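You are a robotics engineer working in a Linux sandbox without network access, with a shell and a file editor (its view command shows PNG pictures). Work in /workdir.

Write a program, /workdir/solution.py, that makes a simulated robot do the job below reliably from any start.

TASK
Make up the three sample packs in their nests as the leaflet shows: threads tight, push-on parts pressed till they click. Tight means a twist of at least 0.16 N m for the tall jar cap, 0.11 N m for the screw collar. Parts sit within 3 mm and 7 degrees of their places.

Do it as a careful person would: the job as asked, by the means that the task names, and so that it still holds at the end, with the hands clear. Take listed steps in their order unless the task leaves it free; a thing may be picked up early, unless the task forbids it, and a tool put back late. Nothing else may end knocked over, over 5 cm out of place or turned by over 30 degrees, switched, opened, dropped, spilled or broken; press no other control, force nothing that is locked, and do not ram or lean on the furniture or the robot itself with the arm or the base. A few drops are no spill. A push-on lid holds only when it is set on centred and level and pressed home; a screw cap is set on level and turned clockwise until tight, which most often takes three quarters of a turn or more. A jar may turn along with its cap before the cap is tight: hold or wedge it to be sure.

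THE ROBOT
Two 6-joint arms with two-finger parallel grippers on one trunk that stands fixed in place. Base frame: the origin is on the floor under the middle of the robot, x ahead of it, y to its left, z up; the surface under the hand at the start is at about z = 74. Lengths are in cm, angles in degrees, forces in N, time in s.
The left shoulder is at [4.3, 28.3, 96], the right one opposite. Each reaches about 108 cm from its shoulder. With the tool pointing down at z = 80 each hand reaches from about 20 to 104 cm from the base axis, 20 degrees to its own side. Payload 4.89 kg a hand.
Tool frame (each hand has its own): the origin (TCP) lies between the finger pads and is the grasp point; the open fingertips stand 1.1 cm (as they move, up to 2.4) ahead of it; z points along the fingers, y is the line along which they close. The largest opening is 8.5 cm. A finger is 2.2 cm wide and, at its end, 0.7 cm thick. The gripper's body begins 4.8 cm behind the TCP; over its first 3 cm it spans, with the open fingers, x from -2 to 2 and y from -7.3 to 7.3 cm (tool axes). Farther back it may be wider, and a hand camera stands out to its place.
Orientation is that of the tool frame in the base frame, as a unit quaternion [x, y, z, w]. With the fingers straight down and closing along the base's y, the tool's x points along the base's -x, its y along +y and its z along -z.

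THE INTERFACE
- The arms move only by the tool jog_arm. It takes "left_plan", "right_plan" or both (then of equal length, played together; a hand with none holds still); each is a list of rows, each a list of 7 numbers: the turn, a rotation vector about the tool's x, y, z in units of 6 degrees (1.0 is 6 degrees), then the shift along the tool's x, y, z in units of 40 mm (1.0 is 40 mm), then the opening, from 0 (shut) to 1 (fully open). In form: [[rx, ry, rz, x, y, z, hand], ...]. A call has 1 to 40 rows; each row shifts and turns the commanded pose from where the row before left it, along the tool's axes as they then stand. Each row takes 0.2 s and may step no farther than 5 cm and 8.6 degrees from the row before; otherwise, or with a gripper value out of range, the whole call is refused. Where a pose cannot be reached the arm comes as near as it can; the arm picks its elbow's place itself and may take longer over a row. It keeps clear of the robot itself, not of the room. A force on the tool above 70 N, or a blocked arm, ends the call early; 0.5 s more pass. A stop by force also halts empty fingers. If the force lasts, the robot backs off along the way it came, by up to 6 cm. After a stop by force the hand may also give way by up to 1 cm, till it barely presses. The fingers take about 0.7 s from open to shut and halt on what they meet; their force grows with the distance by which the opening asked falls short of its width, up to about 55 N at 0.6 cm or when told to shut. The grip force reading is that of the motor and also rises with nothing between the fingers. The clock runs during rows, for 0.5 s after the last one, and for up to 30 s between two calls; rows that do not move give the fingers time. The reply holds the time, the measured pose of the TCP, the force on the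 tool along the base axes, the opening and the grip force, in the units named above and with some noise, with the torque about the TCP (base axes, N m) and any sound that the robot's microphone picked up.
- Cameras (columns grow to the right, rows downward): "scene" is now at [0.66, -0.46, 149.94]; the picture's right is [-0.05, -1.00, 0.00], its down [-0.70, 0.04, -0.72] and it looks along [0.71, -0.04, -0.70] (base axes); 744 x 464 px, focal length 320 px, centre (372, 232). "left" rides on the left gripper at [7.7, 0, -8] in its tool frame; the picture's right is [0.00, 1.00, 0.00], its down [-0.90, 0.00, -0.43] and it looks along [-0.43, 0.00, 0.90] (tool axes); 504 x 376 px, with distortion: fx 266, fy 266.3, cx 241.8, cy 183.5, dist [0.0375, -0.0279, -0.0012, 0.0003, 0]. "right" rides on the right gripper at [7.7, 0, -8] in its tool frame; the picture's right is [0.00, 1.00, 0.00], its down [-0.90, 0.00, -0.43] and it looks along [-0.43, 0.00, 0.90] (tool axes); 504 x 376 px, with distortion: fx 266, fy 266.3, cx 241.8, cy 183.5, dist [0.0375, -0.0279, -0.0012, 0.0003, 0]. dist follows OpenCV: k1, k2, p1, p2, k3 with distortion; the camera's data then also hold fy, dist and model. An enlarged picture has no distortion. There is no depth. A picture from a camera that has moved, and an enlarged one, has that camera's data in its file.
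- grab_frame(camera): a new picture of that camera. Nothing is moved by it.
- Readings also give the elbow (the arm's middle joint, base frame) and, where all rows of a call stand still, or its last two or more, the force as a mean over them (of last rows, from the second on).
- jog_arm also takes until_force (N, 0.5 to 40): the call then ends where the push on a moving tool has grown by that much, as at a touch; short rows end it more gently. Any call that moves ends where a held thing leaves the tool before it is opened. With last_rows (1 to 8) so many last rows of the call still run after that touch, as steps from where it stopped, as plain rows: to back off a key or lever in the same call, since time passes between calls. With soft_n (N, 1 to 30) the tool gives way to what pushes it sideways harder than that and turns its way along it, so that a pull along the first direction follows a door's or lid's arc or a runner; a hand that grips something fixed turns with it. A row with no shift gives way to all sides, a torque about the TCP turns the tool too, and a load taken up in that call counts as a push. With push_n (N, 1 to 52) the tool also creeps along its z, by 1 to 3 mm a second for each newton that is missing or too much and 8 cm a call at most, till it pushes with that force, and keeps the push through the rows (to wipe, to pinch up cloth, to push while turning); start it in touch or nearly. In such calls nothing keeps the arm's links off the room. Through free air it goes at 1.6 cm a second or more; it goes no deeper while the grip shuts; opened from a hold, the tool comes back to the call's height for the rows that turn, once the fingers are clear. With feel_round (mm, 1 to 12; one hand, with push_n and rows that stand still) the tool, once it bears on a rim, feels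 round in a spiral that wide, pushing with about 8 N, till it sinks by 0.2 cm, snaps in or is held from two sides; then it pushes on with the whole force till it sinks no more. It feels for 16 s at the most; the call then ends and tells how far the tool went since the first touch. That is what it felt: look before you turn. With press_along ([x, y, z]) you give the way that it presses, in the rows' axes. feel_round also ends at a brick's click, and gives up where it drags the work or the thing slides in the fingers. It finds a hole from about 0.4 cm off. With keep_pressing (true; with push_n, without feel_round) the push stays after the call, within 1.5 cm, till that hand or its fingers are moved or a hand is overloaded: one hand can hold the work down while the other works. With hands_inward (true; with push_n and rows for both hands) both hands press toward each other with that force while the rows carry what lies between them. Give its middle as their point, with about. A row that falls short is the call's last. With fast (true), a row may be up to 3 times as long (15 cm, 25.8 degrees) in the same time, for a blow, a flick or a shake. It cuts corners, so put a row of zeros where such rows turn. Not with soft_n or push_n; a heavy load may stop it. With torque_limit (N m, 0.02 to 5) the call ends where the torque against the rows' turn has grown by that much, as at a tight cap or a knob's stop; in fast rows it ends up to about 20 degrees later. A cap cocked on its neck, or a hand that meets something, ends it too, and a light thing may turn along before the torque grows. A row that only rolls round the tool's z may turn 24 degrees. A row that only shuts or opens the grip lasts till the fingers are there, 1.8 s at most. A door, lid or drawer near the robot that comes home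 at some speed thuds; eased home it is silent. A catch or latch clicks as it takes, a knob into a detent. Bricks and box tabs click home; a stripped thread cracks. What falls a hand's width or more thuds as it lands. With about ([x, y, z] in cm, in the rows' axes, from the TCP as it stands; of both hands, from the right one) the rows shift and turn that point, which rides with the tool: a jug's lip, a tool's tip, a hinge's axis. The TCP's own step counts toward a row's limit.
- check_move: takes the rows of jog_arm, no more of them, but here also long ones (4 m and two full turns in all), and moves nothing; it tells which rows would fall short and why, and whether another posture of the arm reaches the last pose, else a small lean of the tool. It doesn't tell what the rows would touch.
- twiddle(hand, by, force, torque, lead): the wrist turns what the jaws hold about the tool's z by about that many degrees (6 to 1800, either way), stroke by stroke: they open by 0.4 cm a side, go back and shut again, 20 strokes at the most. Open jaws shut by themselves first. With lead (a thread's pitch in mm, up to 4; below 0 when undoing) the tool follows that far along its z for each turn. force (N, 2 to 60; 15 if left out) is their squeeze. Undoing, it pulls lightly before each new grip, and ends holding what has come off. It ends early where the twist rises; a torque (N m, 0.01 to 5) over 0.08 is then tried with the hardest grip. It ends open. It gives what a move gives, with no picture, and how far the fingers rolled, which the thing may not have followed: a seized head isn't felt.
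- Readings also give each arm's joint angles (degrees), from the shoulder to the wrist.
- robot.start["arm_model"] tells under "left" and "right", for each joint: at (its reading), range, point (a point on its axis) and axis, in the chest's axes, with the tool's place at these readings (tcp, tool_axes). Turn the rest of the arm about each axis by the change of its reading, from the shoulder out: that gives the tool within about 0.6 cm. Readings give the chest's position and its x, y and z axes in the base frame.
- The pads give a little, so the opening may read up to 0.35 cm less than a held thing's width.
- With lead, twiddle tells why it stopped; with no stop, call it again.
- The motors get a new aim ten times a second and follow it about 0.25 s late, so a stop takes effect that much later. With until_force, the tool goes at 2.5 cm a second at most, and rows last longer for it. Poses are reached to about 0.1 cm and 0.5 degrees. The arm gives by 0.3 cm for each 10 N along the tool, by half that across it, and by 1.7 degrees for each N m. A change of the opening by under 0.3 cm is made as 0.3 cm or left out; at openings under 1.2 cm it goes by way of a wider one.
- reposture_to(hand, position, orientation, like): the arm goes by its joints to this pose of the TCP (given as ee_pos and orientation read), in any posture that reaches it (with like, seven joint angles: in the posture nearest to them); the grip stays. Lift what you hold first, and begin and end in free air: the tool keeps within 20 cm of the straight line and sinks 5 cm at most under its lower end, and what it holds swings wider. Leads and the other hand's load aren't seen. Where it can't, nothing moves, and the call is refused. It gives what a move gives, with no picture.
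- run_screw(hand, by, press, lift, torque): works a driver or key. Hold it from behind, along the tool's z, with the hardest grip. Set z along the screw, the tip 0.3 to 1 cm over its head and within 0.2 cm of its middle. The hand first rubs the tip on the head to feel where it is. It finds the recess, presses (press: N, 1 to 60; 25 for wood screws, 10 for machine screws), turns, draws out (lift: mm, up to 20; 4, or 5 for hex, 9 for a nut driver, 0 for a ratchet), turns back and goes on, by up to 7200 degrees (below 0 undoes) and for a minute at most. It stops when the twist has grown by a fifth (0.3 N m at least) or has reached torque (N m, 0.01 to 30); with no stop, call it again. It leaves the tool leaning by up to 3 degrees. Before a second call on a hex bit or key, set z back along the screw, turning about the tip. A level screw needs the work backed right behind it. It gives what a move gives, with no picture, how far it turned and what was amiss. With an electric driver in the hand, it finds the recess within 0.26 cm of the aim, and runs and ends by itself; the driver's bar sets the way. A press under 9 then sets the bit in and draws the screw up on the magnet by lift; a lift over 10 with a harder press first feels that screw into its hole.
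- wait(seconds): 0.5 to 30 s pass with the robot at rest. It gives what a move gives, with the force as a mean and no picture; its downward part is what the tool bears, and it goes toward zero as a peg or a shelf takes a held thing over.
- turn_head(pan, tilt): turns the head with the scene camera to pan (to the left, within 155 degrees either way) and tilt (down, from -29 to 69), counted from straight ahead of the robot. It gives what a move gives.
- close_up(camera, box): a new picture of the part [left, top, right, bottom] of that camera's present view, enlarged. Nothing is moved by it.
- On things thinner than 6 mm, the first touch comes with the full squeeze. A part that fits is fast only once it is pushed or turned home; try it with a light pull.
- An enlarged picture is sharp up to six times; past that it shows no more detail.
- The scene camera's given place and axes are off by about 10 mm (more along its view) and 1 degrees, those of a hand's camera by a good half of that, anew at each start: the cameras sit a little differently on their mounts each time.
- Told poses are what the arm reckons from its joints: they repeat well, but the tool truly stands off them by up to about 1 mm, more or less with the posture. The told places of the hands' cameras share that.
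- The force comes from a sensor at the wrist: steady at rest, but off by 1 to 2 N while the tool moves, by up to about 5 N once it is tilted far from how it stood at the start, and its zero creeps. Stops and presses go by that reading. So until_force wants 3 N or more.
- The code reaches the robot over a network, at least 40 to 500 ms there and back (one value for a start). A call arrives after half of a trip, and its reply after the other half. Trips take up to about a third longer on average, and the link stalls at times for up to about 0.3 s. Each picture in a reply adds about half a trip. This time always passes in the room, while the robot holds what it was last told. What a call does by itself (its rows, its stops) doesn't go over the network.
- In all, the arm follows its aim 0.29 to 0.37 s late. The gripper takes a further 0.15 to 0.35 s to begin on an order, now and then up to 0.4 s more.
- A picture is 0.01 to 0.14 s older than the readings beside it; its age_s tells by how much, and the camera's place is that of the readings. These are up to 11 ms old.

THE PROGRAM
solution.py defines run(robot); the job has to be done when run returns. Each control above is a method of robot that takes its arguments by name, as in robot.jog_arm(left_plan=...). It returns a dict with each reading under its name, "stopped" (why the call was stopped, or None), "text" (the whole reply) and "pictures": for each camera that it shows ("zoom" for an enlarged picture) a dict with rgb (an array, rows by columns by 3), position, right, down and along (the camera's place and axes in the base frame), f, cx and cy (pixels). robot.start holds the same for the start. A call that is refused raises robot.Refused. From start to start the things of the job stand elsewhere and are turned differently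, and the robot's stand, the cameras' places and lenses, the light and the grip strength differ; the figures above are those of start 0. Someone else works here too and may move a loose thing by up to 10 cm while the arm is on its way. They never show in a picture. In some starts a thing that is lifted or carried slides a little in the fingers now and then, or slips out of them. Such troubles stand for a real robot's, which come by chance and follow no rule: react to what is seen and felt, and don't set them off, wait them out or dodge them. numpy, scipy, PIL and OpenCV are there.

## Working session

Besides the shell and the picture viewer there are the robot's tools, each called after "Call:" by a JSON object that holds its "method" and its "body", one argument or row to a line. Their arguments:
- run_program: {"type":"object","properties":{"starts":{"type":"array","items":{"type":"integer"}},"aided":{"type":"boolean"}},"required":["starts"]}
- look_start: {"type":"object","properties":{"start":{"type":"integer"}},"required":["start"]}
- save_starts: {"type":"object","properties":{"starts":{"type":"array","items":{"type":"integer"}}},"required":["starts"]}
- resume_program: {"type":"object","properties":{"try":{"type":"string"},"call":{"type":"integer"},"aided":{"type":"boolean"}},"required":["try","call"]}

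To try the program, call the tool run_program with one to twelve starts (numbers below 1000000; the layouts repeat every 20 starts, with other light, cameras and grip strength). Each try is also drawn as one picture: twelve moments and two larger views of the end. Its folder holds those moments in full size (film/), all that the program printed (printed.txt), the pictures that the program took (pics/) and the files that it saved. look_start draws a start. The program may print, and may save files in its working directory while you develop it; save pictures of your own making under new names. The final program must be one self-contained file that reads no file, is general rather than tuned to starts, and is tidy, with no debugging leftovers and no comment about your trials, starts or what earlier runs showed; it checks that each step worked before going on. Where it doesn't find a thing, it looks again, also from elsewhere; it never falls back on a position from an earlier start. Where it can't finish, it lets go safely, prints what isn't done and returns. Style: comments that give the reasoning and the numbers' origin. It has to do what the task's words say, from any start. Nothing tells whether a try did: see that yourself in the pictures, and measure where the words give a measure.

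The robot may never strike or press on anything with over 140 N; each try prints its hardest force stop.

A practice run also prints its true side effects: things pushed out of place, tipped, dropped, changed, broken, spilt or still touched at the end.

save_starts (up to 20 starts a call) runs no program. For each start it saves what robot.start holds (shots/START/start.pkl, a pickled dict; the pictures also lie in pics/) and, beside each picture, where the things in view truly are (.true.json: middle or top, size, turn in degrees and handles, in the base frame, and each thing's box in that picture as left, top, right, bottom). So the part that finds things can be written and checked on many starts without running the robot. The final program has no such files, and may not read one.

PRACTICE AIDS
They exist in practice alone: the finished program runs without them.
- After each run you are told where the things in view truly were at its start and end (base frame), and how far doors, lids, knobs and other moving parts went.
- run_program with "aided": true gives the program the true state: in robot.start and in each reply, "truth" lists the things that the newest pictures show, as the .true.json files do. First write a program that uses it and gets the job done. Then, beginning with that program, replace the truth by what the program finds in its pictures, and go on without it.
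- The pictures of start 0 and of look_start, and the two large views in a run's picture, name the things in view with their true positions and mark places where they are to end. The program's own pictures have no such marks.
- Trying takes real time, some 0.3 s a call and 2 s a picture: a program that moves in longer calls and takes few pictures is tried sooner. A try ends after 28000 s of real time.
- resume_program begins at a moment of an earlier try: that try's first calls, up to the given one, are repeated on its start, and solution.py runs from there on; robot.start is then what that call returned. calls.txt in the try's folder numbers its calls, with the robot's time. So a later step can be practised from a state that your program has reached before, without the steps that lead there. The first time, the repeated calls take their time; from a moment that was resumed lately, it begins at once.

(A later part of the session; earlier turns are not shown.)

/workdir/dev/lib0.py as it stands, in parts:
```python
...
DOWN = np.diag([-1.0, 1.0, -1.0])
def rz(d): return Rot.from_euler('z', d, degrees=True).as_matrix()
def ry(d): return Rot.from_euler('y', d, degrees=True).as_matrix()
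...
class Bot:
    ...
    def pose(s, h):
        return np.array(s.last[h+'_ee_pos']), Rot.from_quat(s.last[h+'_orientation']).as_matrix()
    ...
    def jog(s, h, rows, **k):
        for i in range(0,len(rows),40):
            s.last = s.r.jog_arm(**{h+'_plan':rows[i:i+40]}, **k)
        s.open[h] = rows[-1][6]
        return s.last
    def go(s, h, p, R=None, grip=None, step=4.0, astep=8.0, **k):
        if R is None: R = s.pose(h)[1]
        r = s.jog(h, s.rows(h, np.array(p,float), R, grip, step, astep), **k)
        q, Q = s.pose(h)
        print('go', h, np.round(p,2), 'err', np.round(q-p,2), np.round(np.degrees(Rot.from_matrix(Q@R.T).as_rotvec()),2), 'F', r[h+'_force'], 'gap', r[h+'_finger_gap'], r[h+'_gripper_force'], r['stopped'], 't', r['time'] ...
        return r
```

View /workdir/runs/003_start0/pics/003_left.png

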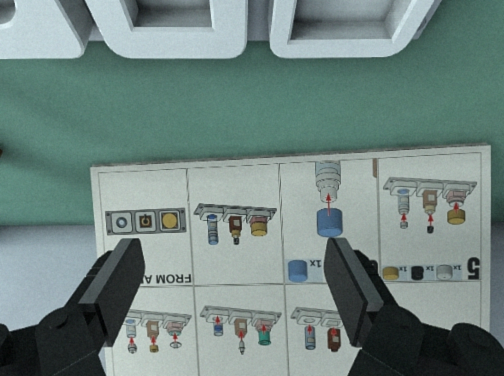

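View /workdir/runs/003_start0/pics/006_zoom.png

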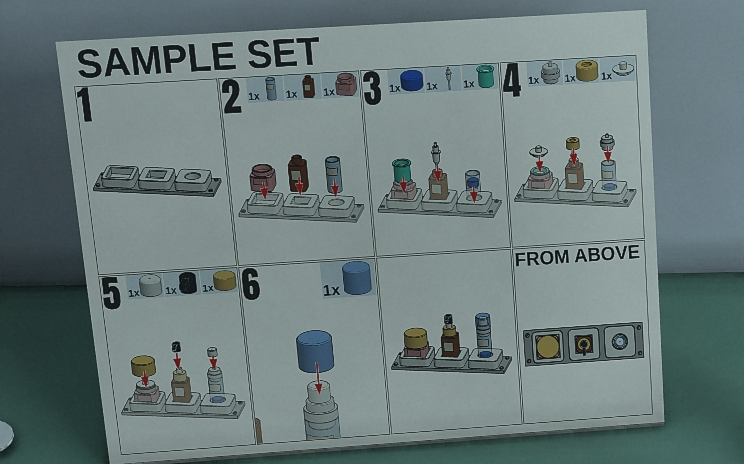

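```bash
cd /workdir; cat >> dev/lib0.py <<'EOF'
def project(pic, P):
    d = np.atleast_2d(P) - np.array(pic['position'])
    z = d @ np.array(pic['along']); x = d @ np.array(pic['right'])/z; y = d @ np.array(pic['down'])/z
    if 'dist' in pic:
        k1,k2,p1,p2,k3 = pic['dist']; r2 = x*x+y*y; g = 1+k1*r2+k2*r2*r2+k3*r2**3
        x, y = x*g+2*p1*x*y+p2*(r2+2*x*x), y*g+p1*(r2+2*y*y)+2*p2*x*y
    return np.stack([pic['f']*x+pic['cx'], pic.get('fy',pic['f'])*y+pic['cy']], -1)
def handcam(b, h):
    p, R = b.pose(h)
    return dict(position=p+R@np.array([7.7,0,-8]), right=R@np.array([0,1.,0]), down=R@np.array([-0.903,0,-0.43]), along=R@np.array([-0.43,0,0.903]), f=266., fy=266.3, cx=241.8, cy=183.5, dist=[0.0375,-0.0279,-0.0012,0.0003,0])
def zoom_at(b, h, P, half):
    c = handcam(b,h); u = project(c,P)[0]; z = (np.array(P)-c['position'])@c['along']; w = half*266/z
    box = [int(u[0]-w*1.34), int(u[1]-w), int(u[0]+w*1.34), int(u[1]+w)]
    r = b.r.close_up(camera=h, box=box)
    print('zoom', h, P, box, r['text'], r['pictures']['zoom']['f'])
    return r['pictures']['zoom']
EOF
cat dev/lib0.py > solution.py; cat >> solution.py <<'EOF'
def run(robot):
    b = Bot(robot)
    T = {t['name']:t for t in robot.start['truth']}
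    R = ry(-45) @ DOWN
    b.go('left', [78,4,97], R)
    r = robot.grab_frame(camera='left')
    b.go('left', [80,4,92], ry(-38)@DOWN)
    r = robot.grab_frame(camera='left')
    b.go('left', [84,4,88], ry(-38)@DOWN)
    for box in ([95,195,195,255],[185,185,285,255],[285,155,385,265],[385,150,490,260]):
        z = robot.close_up(camera='left', box=box)
    b.go('left', [84,4,99], ry(-45)@DOWN)
    r = robot.grab_frame(camera='left')
    for x in (100,190,280,370):
        z = robot.close_up(camera='left', box=[x-10,150,x+100,240])
    b.go('left', [63,21,101], DOWN)
    for n in ('square jar','refill pod','sealing disc','tall jar cap','airless actuator','blue overcap'):
        c = np.array(T[n]['centre'])
        b.go('left', [c[0]-12,c[1],90], ry(-15)@DOWN)
        z = zoom_at(b,'left',c,4)
        cv2.imwrite(n.replace(' ','_')+'.png', z['rgb'][::-1,::-1,::-1])
    b.go('left', [63,35,101], DOWN)
    for n in ('square bottle','dip tube pump','airless barrel','follower piston','screw collar','spout head','airless pump'):
        c = np.array(T[n]['centre'])
        b.go('right', [c[0]-12,c[1],92], ry(-15)@DOWN)
        z = zoom_at(b,'right',c,4.5)
        cv2.imwrite(n.replace(' ','_')+'.png', z['rgb'][::-1,::-1,::-1])
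EOF
```

```text
(no output)
```

Call:
{"method": "run_program", "body": {
  "starts": [0],
  "aided": true
}}

```text
start 0: the program ran to its end; ended at 40 s after 43 calls; force stops 0; side effects: none; picture: runs/004_start0/film.png
truly, at the start (base frame, cm): square jar middle [65.2, -4.5, 76.3], turned -47.0 degrees; refill pod middle [73.9, 32.5, 76.2], turned -28.0 degrees; sealing disc middle [97.5, 39.3, 75.0], turned -149.0 degrees; square bottle middle [94.3, -22.4, 78.0], turned 22.0 degrees; dip tube pump middle [82.9, -17.7, 79.2], turned -65.0 degrees; airless barrel middle [79.3, -39.3, 77.9], turned 155.0 degrees; follower piston middle [69.5, -13.6, 74.8], turned 4.0 degrees; tall jar cap middle [60.9, 15.8, 75.5], turned 42.0 degrees; screw collar middle [59.8, -22.8, 74.9], turned 29.0 degrees; spout head middle [86.1, -32.6, 75.0], turned 25.0 degrees; airless pump middle [72.5, -45.2, 75.8], turned 143.0 degrees; airless actuator middle [90.5, 40.4, 74.8], turned 143.0 degrees; blue overcap middle [85.5, 32.0, 75.5], turned 84.0 degrees; dip tube stand middle [82.9, -17.7, 77.6], turned -65.0 degrees
truly, at the end (base frame, cm): square jar middle [65.2, -4.5, 76.3], turned -47.0 degrees; refill pod middle [73.9, 32.5, 76.2], turned -28.0 degrees; sealing disc middle [97.5, 39.3, 75.0], turned -149.0 degrees; square bottle middle [94.3, -22.4, 78.0], turned 22.0 degrees; dip tube pump middle [82.9, -17.7, 79.2], turned -65.0 degrees; airless barrel middle [79.3, -39.3, 77.9], turned 155.0 degrees; follower piston middle [69.5, -13.6, 74.8], turned 4.0 degrees; tall jar cap middle [60.9, 15.8, 75.5], turned 42.0 degrees; screw collar middle [59.8, -22.8, 74.9], turned 29.0 degrees; spout head middle [86.1, -32.6,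 75.0], turned 25.0 degrees; airless pump middle [72.5, -45.2, 75.8], turned 143.0 degrees; airless actuator middle [90.5, 40.4, 74.8], turned 143.0 degrees; blue overcap middle [85.5, 32.0, 75.5], turned 84.0 degrees; dip tube stand middle [82.9, -17.7, 77.6], turned -65.0 degrees
  0.07  0.11] F [-0.7, 0.8, -0.5] gap 8.53 0.1 None t 16.5 []
zoom left [97.5 39.3 75. ] [193, 174, 289, 245] 5.26 times; it has an f, cx and cy of its own 1398.5
go left [48.9 15.8 90. ] err [-0.06  0.1  -0.14] [ 0.26 -0.4  -0.2 ] F [0.2, 0.7, -0.7] gap 8.53 0.1 None t 19.5 []
zoom left [60.9 15.8 75.5] [192, 176, 289, 249] 5.17 times; it has an f, cx and cy of its own 1375.2
go left [78.5 40.4 90. ] err [ 0.02  0.05 -0.16] [ 0.04  0.18 -0.34] F [-0.2, 0.0, -0.4] gap 8.53 0.1 None t 22.4 []
zoom left [90.5 40.4 74.8] [193, 173, 289, 245] 5.24 times; it has an f, cx and cy of its own 1393.0
go left [73.5 32.  90. ] err [-0.01 -0.05  0.06] [-0.04 -0.06  0.34] F [0.1, 1.3, -0.4] gap 8.53 0.0 None t 23.8 []
zoom left [85.5 32.  75.5] [193, 176, 290, 248] 5.20 times; it has an f, cx and cy of its own 1383.8
go left [ 63  35 101] err [ 0.03  0.01 -0.04] [ 0.   -0.11  0.11] F [-0.2, 0.3, -0.1] gap 8.53 0.1 None t 25.4 []
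go right [ 82.3 -22.4  92. ] err [ 0.01 -0.01 -0.04] [ 0.14 -0.06 -0.21] F [-0.6, 0.4, 0.1] gap 8.53 0.1 None t 27.7 []
zoom right [ 94.3 -22.4  78. ] [186, 174, 297, 257] 4.55 times; it has an f, cx and cy of its own 1209.0
go right [ 70.9 -17.7  92. ] err [-0.07  0.    0.04] [-0.39  0.07  0.3 ] F [-0.1, 0.2, -0.1] gap 8.53 0.1 None t 29.3 []
zoom right [ 82.9 -17.7  79.2] [185, 182, 299, 267] 4.43 times; it has an f, cx and cy of its own 1177.7
go right [ 67.3 -39.3  92. ] err [-0.03 -0.08 -0.04] [ 0.45 -0.17  0.06] F [-0.5, -0.1, -0.1] gap 8.53 0.0 None t 31.4 []
zoom right [ 79.3 -39.3  77.9] [186, 174, 296, 256] 4.59 times; it has an f, cx and cy of its own 1221.4
go right [ 57.5 -13.6  92. ] err [ 0.04  0.08 -0.15] [-0.2   0.07 -0.26] F [0.0, 0.4, 0.5] gap 8.53 0.0 None t 33.6 []
zoom right [ 69.5 -13.6  74.8] [190, 158, 293, 235] 4.90 times; it has an f, cx and cy of its own 1303.8
go right [ 47.8 -22.8  92. ] err [ 0.04 -0.09  0.02] [ 0.14  0.05 -0.21] F [-0.5, 0.2, 0.7] gap 8.53 0.0 None t 35.3 []
zoom right [ 59.8 -22.8  74.9] [191, 158, 293, 234] 4.95 times; it has an f, cx and cy of its own 1315.9
go right [ 74.1 -32.6  92. ] err [0.1  0.15 0.02] [0.07 0.07 0.36] F [-0.7, 0.5, 0.4] gap 8.53 0.0 None t 37.6 []
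zoom right [ 86.1 -32.6  75. ] [188, 158, 291, 235] 4.90 times; it has an f, cx and cy of its own 1302.9
go right [ 60.5 -45.2  92. ] err [-0.07  0.06  0.09] [-0.1  -0.06 -0.13] F [-0.4, 0.2, 0.0] gap 8.53 0.1 None t 39.5 []
zoom right [ 72.5 -45.2  75.8] [189, 162, 293, 240] 4.84 times; it has an f, cx and cy of its own 1286.8
```

```bash
cd /workdir; ls runs/004_start0 runs/004_start0/pics; cat > dev/mont.py <<'EOF'
import sys, cv2, numpy as np
# usage: mont.py out cols scale [flip] files...
out=sys.argv[1]; cols=int(sys.argv[2]); sc=float(sys.argv[3]); fs=sys.argv[4:]
flip = fs[0]=='flip'
if flip: fs=fs[1:]
ims=[]
for f in fs:
    im=cv2.imread(f)
    if flip: im=im[::-1,::-1]
    im=cv2.resize(im,None,fx=sc,fy=sc,interpolation=cv2.INTER_CUBIC if sc>1 else cv2.INTER_AREA)
    cv2.putText(im,f.split('/')[-1][:-4],(3,14),0,0.5,(0,255,255),1)
    ims.append(im)
H=max(i.shape[0] for i in ims); W=max(i.shape[1] for i in ims)
rows=(len(ims)+cols-1)//cols
M=np.zeros((rows*H,cols*W,3),np.uint8)
for k,i in enumerate(ims): M[k//cols*H:k//cols*H+i.shape[0],k%cols*W:k%cols*W+i.shape[1]]=i
cv2.imwrite(out,M)
EOF
cd runs/004_start0; python3 ../../dev/mont.py /tmp/a.png 3 1 flip $(ls pics/*zoom.png | head -8); python3 ../../dev/mont.py /tmp/b.png 3 1 square_jar.png refill_pod.png sealing_disc.png tall_jar_cap.png airless_actuator.png blue_overcap.png;  python3 ../../dev/mont.py /tmp/c.png 3 1 square_bottle.png dip_tube_pump.png airless_barrel.png follower_piston.png screw_collar.png spout_head.png airless_pump.png
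```

```text
runs/004_start0:
airless_actuator.png
airless_barrel.png
airless_pump.png
blue_overcap.png
calls.txt
dip_tube_pump.png
film
film.png
follower_piston.png
pics
printed.txt
refill_pod.png
screw_collar.png
sealing_disc.png
solution.py
spout_head.png
square_bottle.png
square_jar.png
tall_jar_cap.png

runs/004_start0/pics:
000_left.json
000_left.png
000_right.json
000_right.png
000_scene.json
000_scene.png
002_left.json
002_left.png
004_left.json
004_left.png
006_zoom.json
006_zoom.png
007_zoom.json
007_zoom.png
008_zoom.json
008_zoom.png
009_zoom.json
009_zoom.png
012_left.json
012_left.png
013_zoom.json
013_zoom.png
014_zoom.json
014_zoom.png
015_zoom.json
015_zoom.png
016_zoom.json
016_zoom.png
020_zoom.json
020_zoom.png
022_zoom.json
022_zoom.png
025_zoom.json
025_zoom.png
027_zoom.json
027_zoom.png
030_zoom.json
030_zoom.png
032_zoom.json
032_zoom.png
036_zoom.json
036_zoom.png
038_zoom.json
038_zoom.png
040_zoom.json
040_zoom.png
043_zoom.json
043_zoom.png
045_zoom.json
045_zoom.png
047_zoom.json
047_zoom.png
050_zoom.json
050_zoom.png
```

View /tmp/a.png

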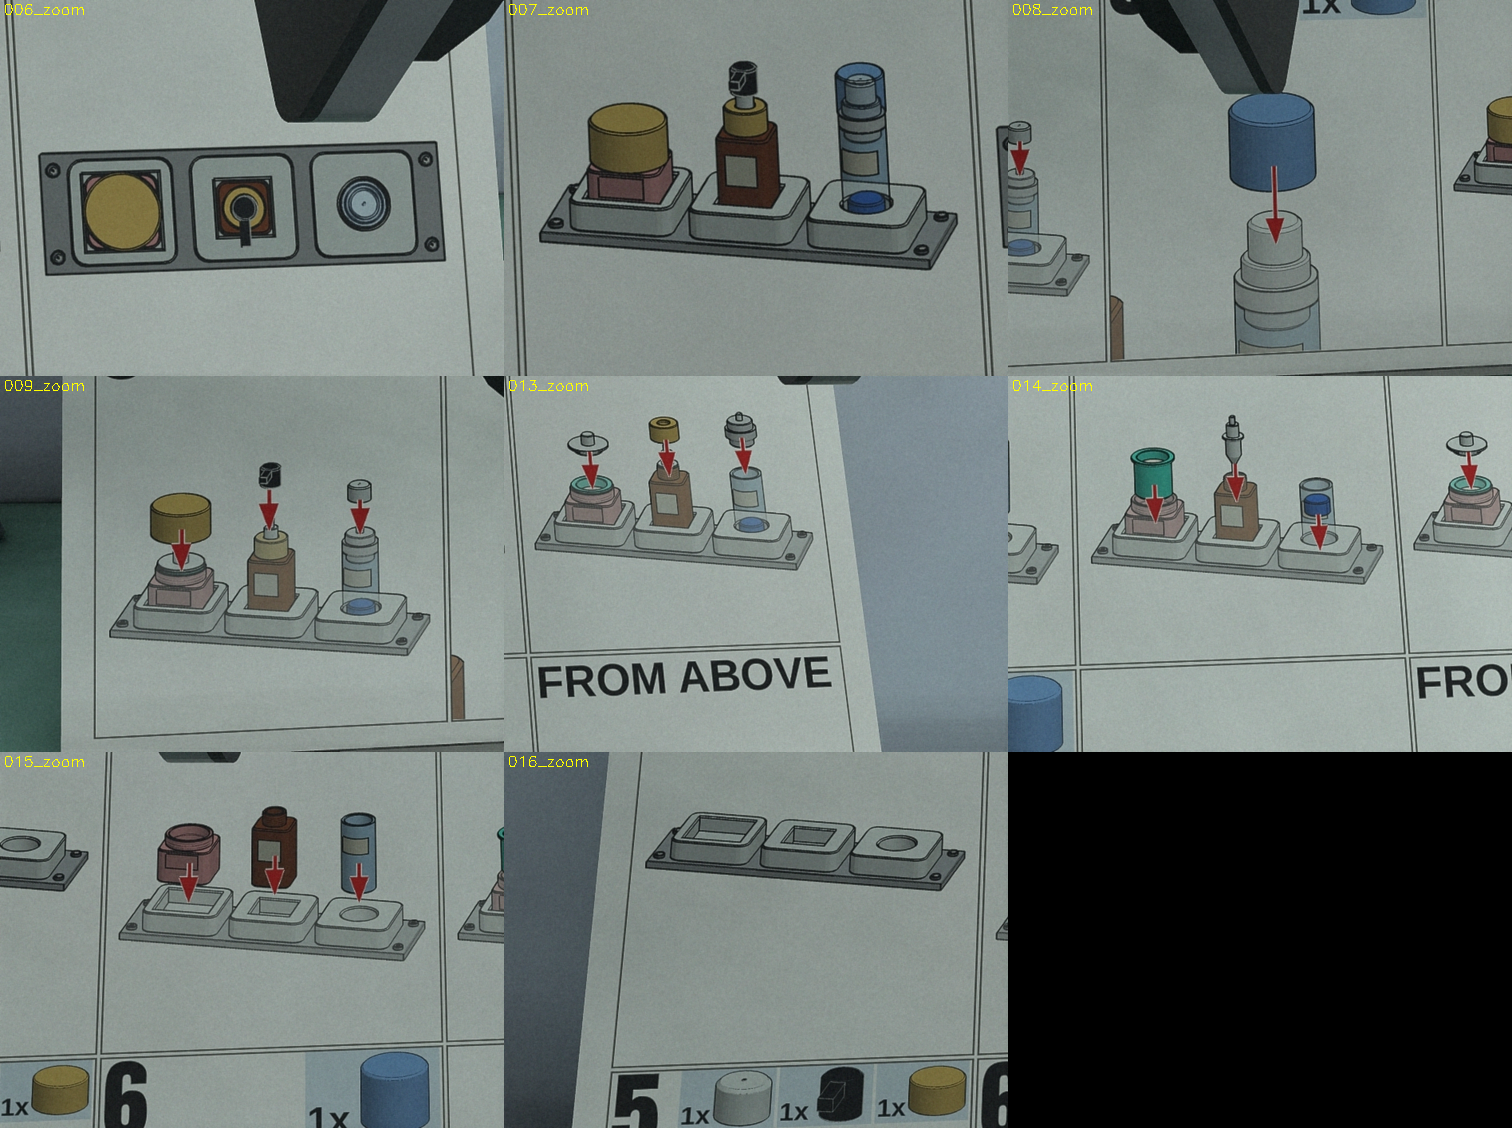

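View /tmp/b.png

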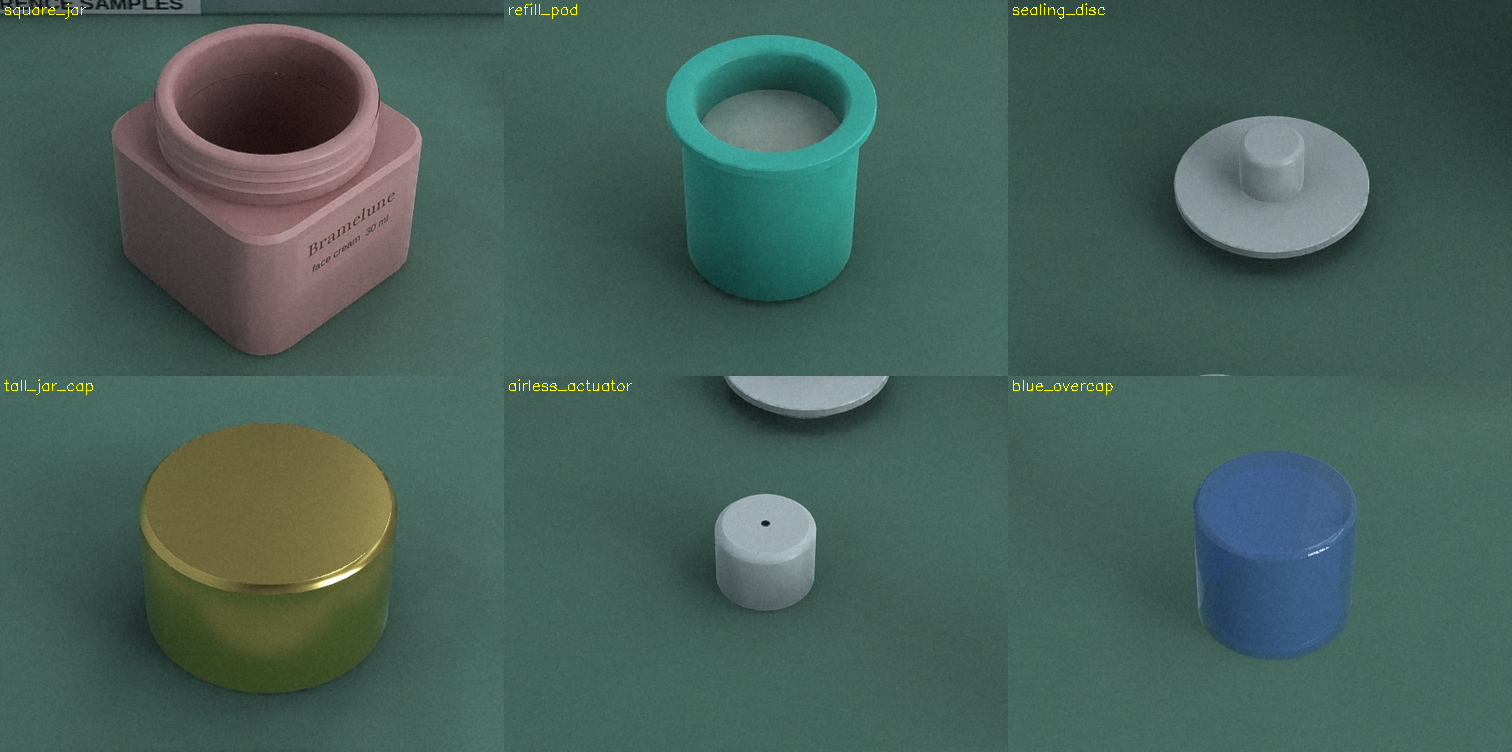

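View /tmp/c.png

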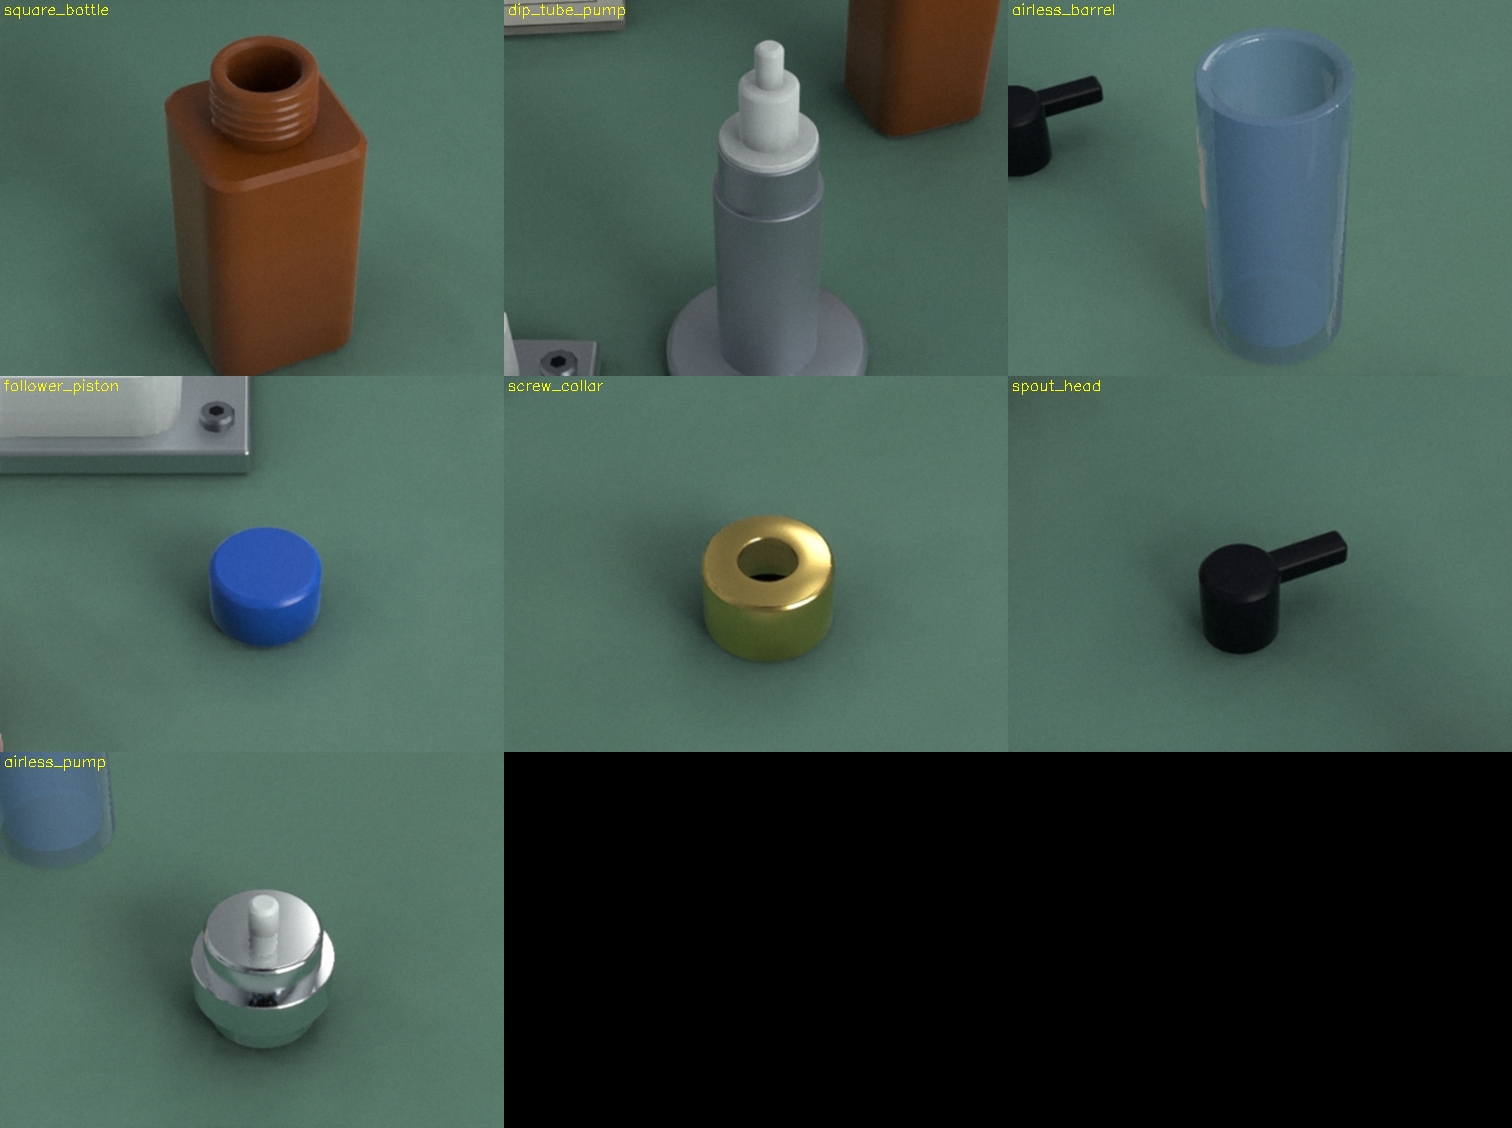

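```bash
cd /workdir; cat >> dev/lib0.py <<'EOF'
CAM_T = np.array([7.7,0,-8.]); CAM_A = np.array([-0.43,0,0.903])
def view_pose(P, dist, yaw, lean):
    R = rz(yaw) @ ry(lean) @ DOWN
    return np.array(P) - dist*(R@CAM_A) - R@CAM_T, R
def settle(b,h,n=2):
    r = b.jog(h, [[0,0,0,0,0,0,b.open[h]]]*n); return r
SHOTS=[]
def keep(b,h,pic,tag):
    p,R = b.pose(h)
    SHOTS.append(dict(pic=pic,hand=h,p=p,R=R,tag=tag,joints=b.last[h+'_joint angles'],gap=b.last[h+'_finger_gap']))
    pickle.dump(SHOTS,open('shots.pkl','wb'))
EOF
cat dev/lib0.py > solution.py; cat >> solution.py <<'EOF'
def run(robot):
    b = Bot(robot)
    N = np.array([77.5,1.5,76.])
    for h in ('left','right'):
        s = 1 if h=='left' else -1
        for k,(d,yaw,lean) in enumerate([(28,0,0),(28,0,20),(28,0,-25),(28,80,0),(28,-80,0),(34,-140,15),(38,0,10),(20,0,0)]):
            p,R = view_pose(N,d,yaw*s,lean)
            if abs(yaw)>0:
                b.go(h,[p[0]-5,p[1],98],rz(yaw*s/2)@DOWN)
            b.go(h,p,R)
            if k<3:
                for i in range(3):
                    settle(b,h); q,Q=b.pose(h); print('   ',np.round(q-p,2), np.round(np.degrees(Rot.from_matrix(Q@R.T).as_rotvec()),2), b.last[h+'_force'])
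            else: settle(b,h,3)
            if k==0:
                z = robot.close_up(camera=h, box=[0,0,504,376]); print(z['text'], {k:v for k,v in z['pictures']['zoom'].items() if k!='rgb'})
                keep(b,h,z['pictures']['zoom'],'full')
                z = robot.grab_frame(camera=h); keep(b,h,z['pictures'][h],'frame')
            keep(b,h,zoom_at(b,h,N,11 if d>25 else 9),'nest')
            if yaw==-140: b.go(h,[70,s*10,102],rz(yaw*s/2)@DOWN)
        b.go(h,[60,s*35,101],DOWN)
    print(b.last['text'])
EOF
```

```text
(no output)
```

Call:
{"method": "run_program", "body": {
  "starts": [0]
}}

```text
start 0: the program ran to its end; ended at 93 s after 74 calls; force stops 0; side effects: none; picture: runs/005_start0/film.png
truly, at the start (base frame, cm): square jar middle [65.2, -4.5, 76.3], turned -47.0 degrees; refill pod middle [73.9, 32.5, 76.2], turned -28.0 degrees; sealing disc middle [97.5, 39.3, 75.0], turned -149.0 degrees; square bottle middle [94.3, -22.4, 78.0], turned 22.0 degrees; dip tube pump middle [82.9, -17.7, 79.2], turned -65.0 degrees; airless barrel middle [79.3, -39.3, 77.9], turned 155.0 degrees; follower piston middle [69.5, -13.6, 74.8], turned 4.0 degrees; tall jar cap middle [60.9, 15.8, 75.5], turned 42.0 degrees; screw collar middle [59.8, -22.8, 74.9], turned 29.0 degrees; spout head middle [86.1, -32.6, 75.0], turned 25.0 degrees; airless pump middle [72.5, -45.2, 75.8], turned 143.0 degrees; airless actuator middle [90.5, 40.4, 74.8], turned 143.0 degrees; blue overcap middle [85.5, 32.0, 75.5], turned 84.0 degrees; dip tube stand middle [82.9, -17.7, 77.6], turned -65.0 degrees
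truly, at the end (base frame, cm): square jar middle [65.2, -4.5, 76.3], turned -47.0 degrees; refill pod middle [73.9, 32.5, 76.2], turned -28.0 degrees; sealing disc middle [97.5, 39.3, 75.0], turned -149.0 degrees; square bottle middle [94.3, -22.4, 78.0], turned 22.0 degrees; dip tube pump middle [82.9, -17.7, 79.2], turned -65.0 degrees; airless barrel middle [79.3, -39.3, 77.9], turned 155.0 degrees; follower piston middle [69.5, -13.6, 74.8], turned 4.0 degrees; tall jar cap middle [60.9, 15.8, 75.5], turned 42.0 degrees; screw collar middle [59.8, -22.8, 74.9], turned 29.0 degrees; spout head middle [86.1, -32.6, 75.0], turned 25.0 degrees; airless pump middle [72.5, -45.2, 75.8], turned 143.0 degrees; airless actuator middle [90.5, 40.4, 74.8], turned 143.0 degrees; blue overcap middle [85.5, 32.0, 75.5], turned 84.0 degrees; dip tube stand middle [82.9, -17.7, 77.6], turned -65.0 degrees
 right [71.75  5.77 98.  ] err [-0.05 -0.01 -0.01] [0.   0.   0.12] F [-0.8, -0.2, 0.3] gap 8.53 0.1 None t 65.0 []
go right [76.75  5.77 93.28] err [ 0.1  -0.    0.02] [-0.07 -0.09 -0.02] F [-0.6, 0.7, 0.2] gap 8.53 0.0 None t 67.0 []
zoom right [77.5  1.5 76. ] [100, 78, 380, 287] 1.81 times; it has an f, cx and cy of its own 482.1
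go right [71.75 -2.77 98.  ] err [-0.03  0.01 -0.08] [ 0.22  0.08 -0.23] F [-0.6, 0.2, 0.1] gap 8.53 0.1 None t 72.1 []
go right [76.75 -2.77 93.28] err [-0.02  0.03  0.02] [-0.06  0.25 -0.14] F [-0.8, -0.1, 0.7] gap 8.53 0.2 None t 74.0 []
zoom right [77.5  1.5 76. ] [100, 78, 381, 288] 1.80 times; it has an f, cx and cy of its own 479.8
go right [73.12  0.98 98.  ] err [-0.05  0.01  0.04] [-0.09 -0.07  0.05] F [-0.3, 0.4, -0.1] gap 8.53 0.0 None t 76.6 []
go right [78.12  0.98 99.72] err [ 0.   -0.06  0.02] [0.11 0.18 0.28] F [-1.4, 0.5, 0.2] gap 8.53 0.0 None t 79.1 []
zoom right [77.5  1.5 76. ] [125, 97, 356, 269] 2.19 times; it has an f, cx and cy of its own 583.8
go right [ 70 -10 102] err [ 0.01  0.01 -0.13] [ 0.07 -0.09  0.05] F [-0.6, 0.4, 0.5] gap 8.53 0.1 None t 83.1 []
go right [ 73.56   1.5  103.41] err [-0.03  0.02  0.01] [-0.01 -0.24 -0.11] F [-0.6, -0.2, 0.8] gap 8.53 0.0 None t 85.7 []
zoom right [77.5  1.5 76. ] [138, 105, 345, 259] 2.45 times; it has an f, cx and cy of its own 650.9
go right [76.6   1.5  86.06] err [-0.01 -0.03 -0.02] [ 0.    0.34 -0.11] F [-0.4, 0.0, 0.9] gap 8.53 0.1 None t 88.8 []
zoom right [77.5  1.5 76. ] [81, 65, 402, 304] 1.59 times; it has an f, cx and cy of its own 421.8
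go right [ 60 -35 101] err [ 0.16 -0.12  0.06] [ 0.11  0.   -0.11] F [-0.4, -0.1, 0.3] gap 8.53 0.1 None t 93.2 []
time: 93.2
left_ee_pos: [60.06, 35.0, 101.0]
left_orientation: [-0.001, 1.0, 0.0, 0.001]
left_force: [-0.4, -0.2, -0.3]
left_wrist_torque: [0.02, -0.04, 0.01]
left_finger_gap: 8.53
left_gripper_force: 0.1
left_joint angles: [-6.9, 7.8, 0.0, 101.5, 109.4, 90.0, -6.8]
left_elbow: [11.81, 41.98, 138.11]
right_ee_pos: [60.16, -35.12, 101.06]
right_orientation: [0.001, 1.0, 0.001, 0.0]
right_force: [-0.4, -0.1, 0.3]
right_wrist_torque: [-0.02, -0.06, -0.01]
right_finger_gap: 8.53
right_gripper_force: 0.1
right_joint angles: [-7.0, 8.0, 0.0, 101.1, 109.1, 89.9, -6.9]
right_elbow: [11.91, -41.99, 138.11]
right joints allow a turn about the tool's z of: [180.0, -160.0]
chest position: [-0.0, 0.0, 96.01]
chest axes: [[1.0, -0.0001, 0.0], [0.0001, 1.0, 0.0001], [0.0, -0.0001, 1.0]]
head pan, tilt: [-2.9, 44.3]
```

```bash
cd /workdir; head -42 runs/005_start0/printed.txt | cut -c1-420; cd runs/005_start0; ls pics | grep png | tr '\n' ' '; python3 ../../dev/mont.py /tmp/a.png 3 1 $(ls pics/*zoom.png | head -9)
```

```text
go left [73.16  1.5  93.28] err [-0.03 -0.02  0.04] [0.11 0.11 0.11] F [-0.2, 0.1, 0.1] gap 8.53 0.0 None t 1.9 []
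    [-0.05  0.    0.02] [0.   0.   0.11] [0.0, 0.0, -0.3]
    [-0.04  0.    0.02] [0.   0.   0.11] [-0.3, 0.1, -0.2]
    [-0.04  0.    0.03] [0.   0.   0.11] [0.0, 0.1, 0.0]
0.99 times; it has an f, cx and cy of its own {'position': array([ 65.47,   1.63, 101.29]), 'right': array([-0.0011,  1.    , -0.0024]), 'down': array([0.9029, 0.002 , 0.4298]), 'along': array([ 0.4298, -0.0017, -0.9029]), 'f': 264.4, 'cx': 241.1, 'cy': 182.5, 'age_s': 0.117}
zoom left [77.5  1.5 76. ] [101, 79, 381, 288] 1.81 times; it has an f, cx and cy of its own 482.1
go left [79.33  1.5  93.73] err [-1.05  0.02 -0.09] [-0.11 -3.45  0.02] F [-0.3, 0.1, 0.2] gap 8.53 0.0 None t 7.1 []
    [-1.07  0.02 -0.1 ] [-0.11 -3.45  0.02] [0.1, -0.1, 0.0]
    [-1.07  0.02 -0.09] [-0.11 -3.45  0.02] [-0.1, 0.0, 0.0]
    [-1.07  0.02 -0.1 ] [-0.11 -3.45  0.02] [-0.2, -0.1, 0.2]
zoom left [77.5  1.5 76. ] [101, 78, 382, 288] 1.80 times; it has an f, cx and cy of its own 479.8
go left [66.26  1.5  89.83] err [ 0.01  0.12 -0.  ] [-0.14  0.04  0.09] F [0.5, 0.1, -0.2] gap 8.53 0.0 None t 12.7 []
    [ 0.03  0.11 -0.03] [-0.02  0.18  0.11] [0.5, 0.1, -0.4]
    [ 0.03  0.11 -0.02] [-0.02  0.18  0.11] [0.4, 0.1, -0.2]
    [ 0.03  0.11 -0.02] [-0.02  0.18  0.11] [0.3, 0.3, -0.1]
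zoom left [77.5  1.5 76. ] [100, 79, 380, 288] 1.81 times; it has an f, cx and cy of its own 482.1
go left [71.75 -2.77 98.  ] err [-0.11 -0.11  0.03] [ 0.12 -0.32 -0.23] F [-0.2, 0.3, 0.0] gap 8.53 0.1 None t 18.1 []
go left [76.75 -2.77 93.28] err [-0.02  0.1   0.02] [0.18 0.15 0.02] F [-0.1, 0.0, 0.3] gap 8.53 0.0 None t 20.0 []
zoom left [77.5  1.5 76. ] [100, 77, 381, 286] 1.81 times; it has an f, cx and cy of its own 481.0
go left [71.75  5.77 98.  ] err [ 0.07  0.01 -0.11] [-0.08 -0.22  0.01] F [-0.2, -0.1, -0.1] gap 8.53 0.0 None t 25.4 []
go left [76.75  5.77 93.28] err [ 0.   -0.03  0.02] [0.07 0.09 0.14] F [0.0, -0.1, 0.1] gap 8.53 0.1 None t 27.3 []
zoom left [77.5  1.5 76. ] [101, 79, 381, 288] 1.81 times; it has an f, cx and cy of its own 482.1
go left [73.12  2.02 98.  ] err [-0.04  0.02  0.05] [-0.38 -0.15 -0.3 ] F [0.2, 0.2, -0.1] gap 8.53 0.0 None t 29.8 []
go left [78.12  2.02 99.72] err [-0.03 -0.04  0.01] [0.14 0.36 0.17] F [-0.2, -0.1, 0.0] gap 8.53 0.2 None t 32.3 []
zoom left [77.5  1.5 76. ] [127, 95, 357, 268] 2.19 times; it has an f, cx and cy of its own 581.6
go left [ 70  10 102] err [ 0.08  0.04 -0.04] [ 0.28 -0.2  -0.3 ] F [0.0, -0.1, -0.2] gap 8.53 0.1 None t 36.3 []
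go left [ 73.56   1.5  103.41] err [-0.  0. -0.] [0.02 0.1  0.23] F [-0.4, 0.3, -0.3] gap 8.53 0.0 None t 38.8 []
zoom left [77.5  1.5 76. ] [138, 107, 344, 260] 2.46 times; it has an f, cx and cy of its own 654.2
go left [76.6   1.5  86.06] err [ 0.03  0.01 -0.03] [ 0.   -0.11  0.11] F [0.2, 0.4, 0.3] gap 8.53 0.0 None t 42.0 []
zoom left [77.5  1.5 76. ] [81, 62, 402, 302] 1.58 times; it has an f, cx and cy of its own 420.3
go left [ 60  35 101] err [ 0.04  0.03 -0.01] [-0.11 -0.23  0.11] F [0.3, 0.1, -0.1] gap 8.53 0.0 None t 46.3 []
go right [73.16  1.5  93.28] err [-0.04 -0.02  0.07] [-0.11  0.11  0.  ] F [-0.9, -0.1, 0.1] gap 8.53 0.1 None t 49.0 []
    [-0.04 -0.08  0.06] [0. 0. 0.] [-0.9, 0.2, 0.1]
    [-0.04 -0.07  0.05] [0. 0. 0.] [-0.9, 0.2, 0.2]
    [-0.04 -0.07  0.05] [0. 0. 0.] [-0.9, 0.1, 0.4]
0.99 times; it has an f, cx and cy of its own {'position': array([ 65.46,   1.26, 101.48]), 'right': array([ 8.0e-04,  1.0e+00, -2.5e-03]), 'down': array([9.031e-01, 3.000e-04, 4.296e-01]), 'along': array([ 0.4296, -0.0026, -0.9031]), 'f': 264.4, 'cx': 241.1, 'cy': 182.5, 'age_s': 0.104}
zoom right [77.5  1.5 76. ] [102, 79, 382, 287] 1.81 times; it has an f, cx and cy of its own 482.6
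go right [79.33  1.5  93.73] err [-1.74 -0.09 -0.12] [ 0.23 -5.64 -0.04] F [-0.5, 0.4, 0.8] gap 8.53 0.1 None t 54.2 []
    [-1.73 -0.09 -0.12] [ 0.23 -5.64 -0.04] [-0.4, 0.1, 0.3]
    [-1.73 -0.09 -0.12] [ 0.23 -5.64 -0.04] [-0.2, 0.3, 0.6]
    [-1.73 -0.09 -0.12] [ 0.23 -5.64 -0.04] [-0.5, 0.3, 0.4]
zoom right [77.5  1.5 76. ] [100, 78, 383, 288] 1.80 times; it has an f, cx and cy of its own 477.7
000_left.png 000_right.png 000_scene.png 006_zoom.png 007_left.png 008_zoom.png 014_zoom.png 020_zoom.png 025_zoom.png 030_zoom.png 035_zoom.png 040_zoom.png 043_zoom.png 051_zoom.png 052_right.png 053_zoom.png 059_zoom.png 065_zoom.png 070_zoom.png 075_zoom.png 080_zoom.png 085_zoom.png 088_zoom.png 
```

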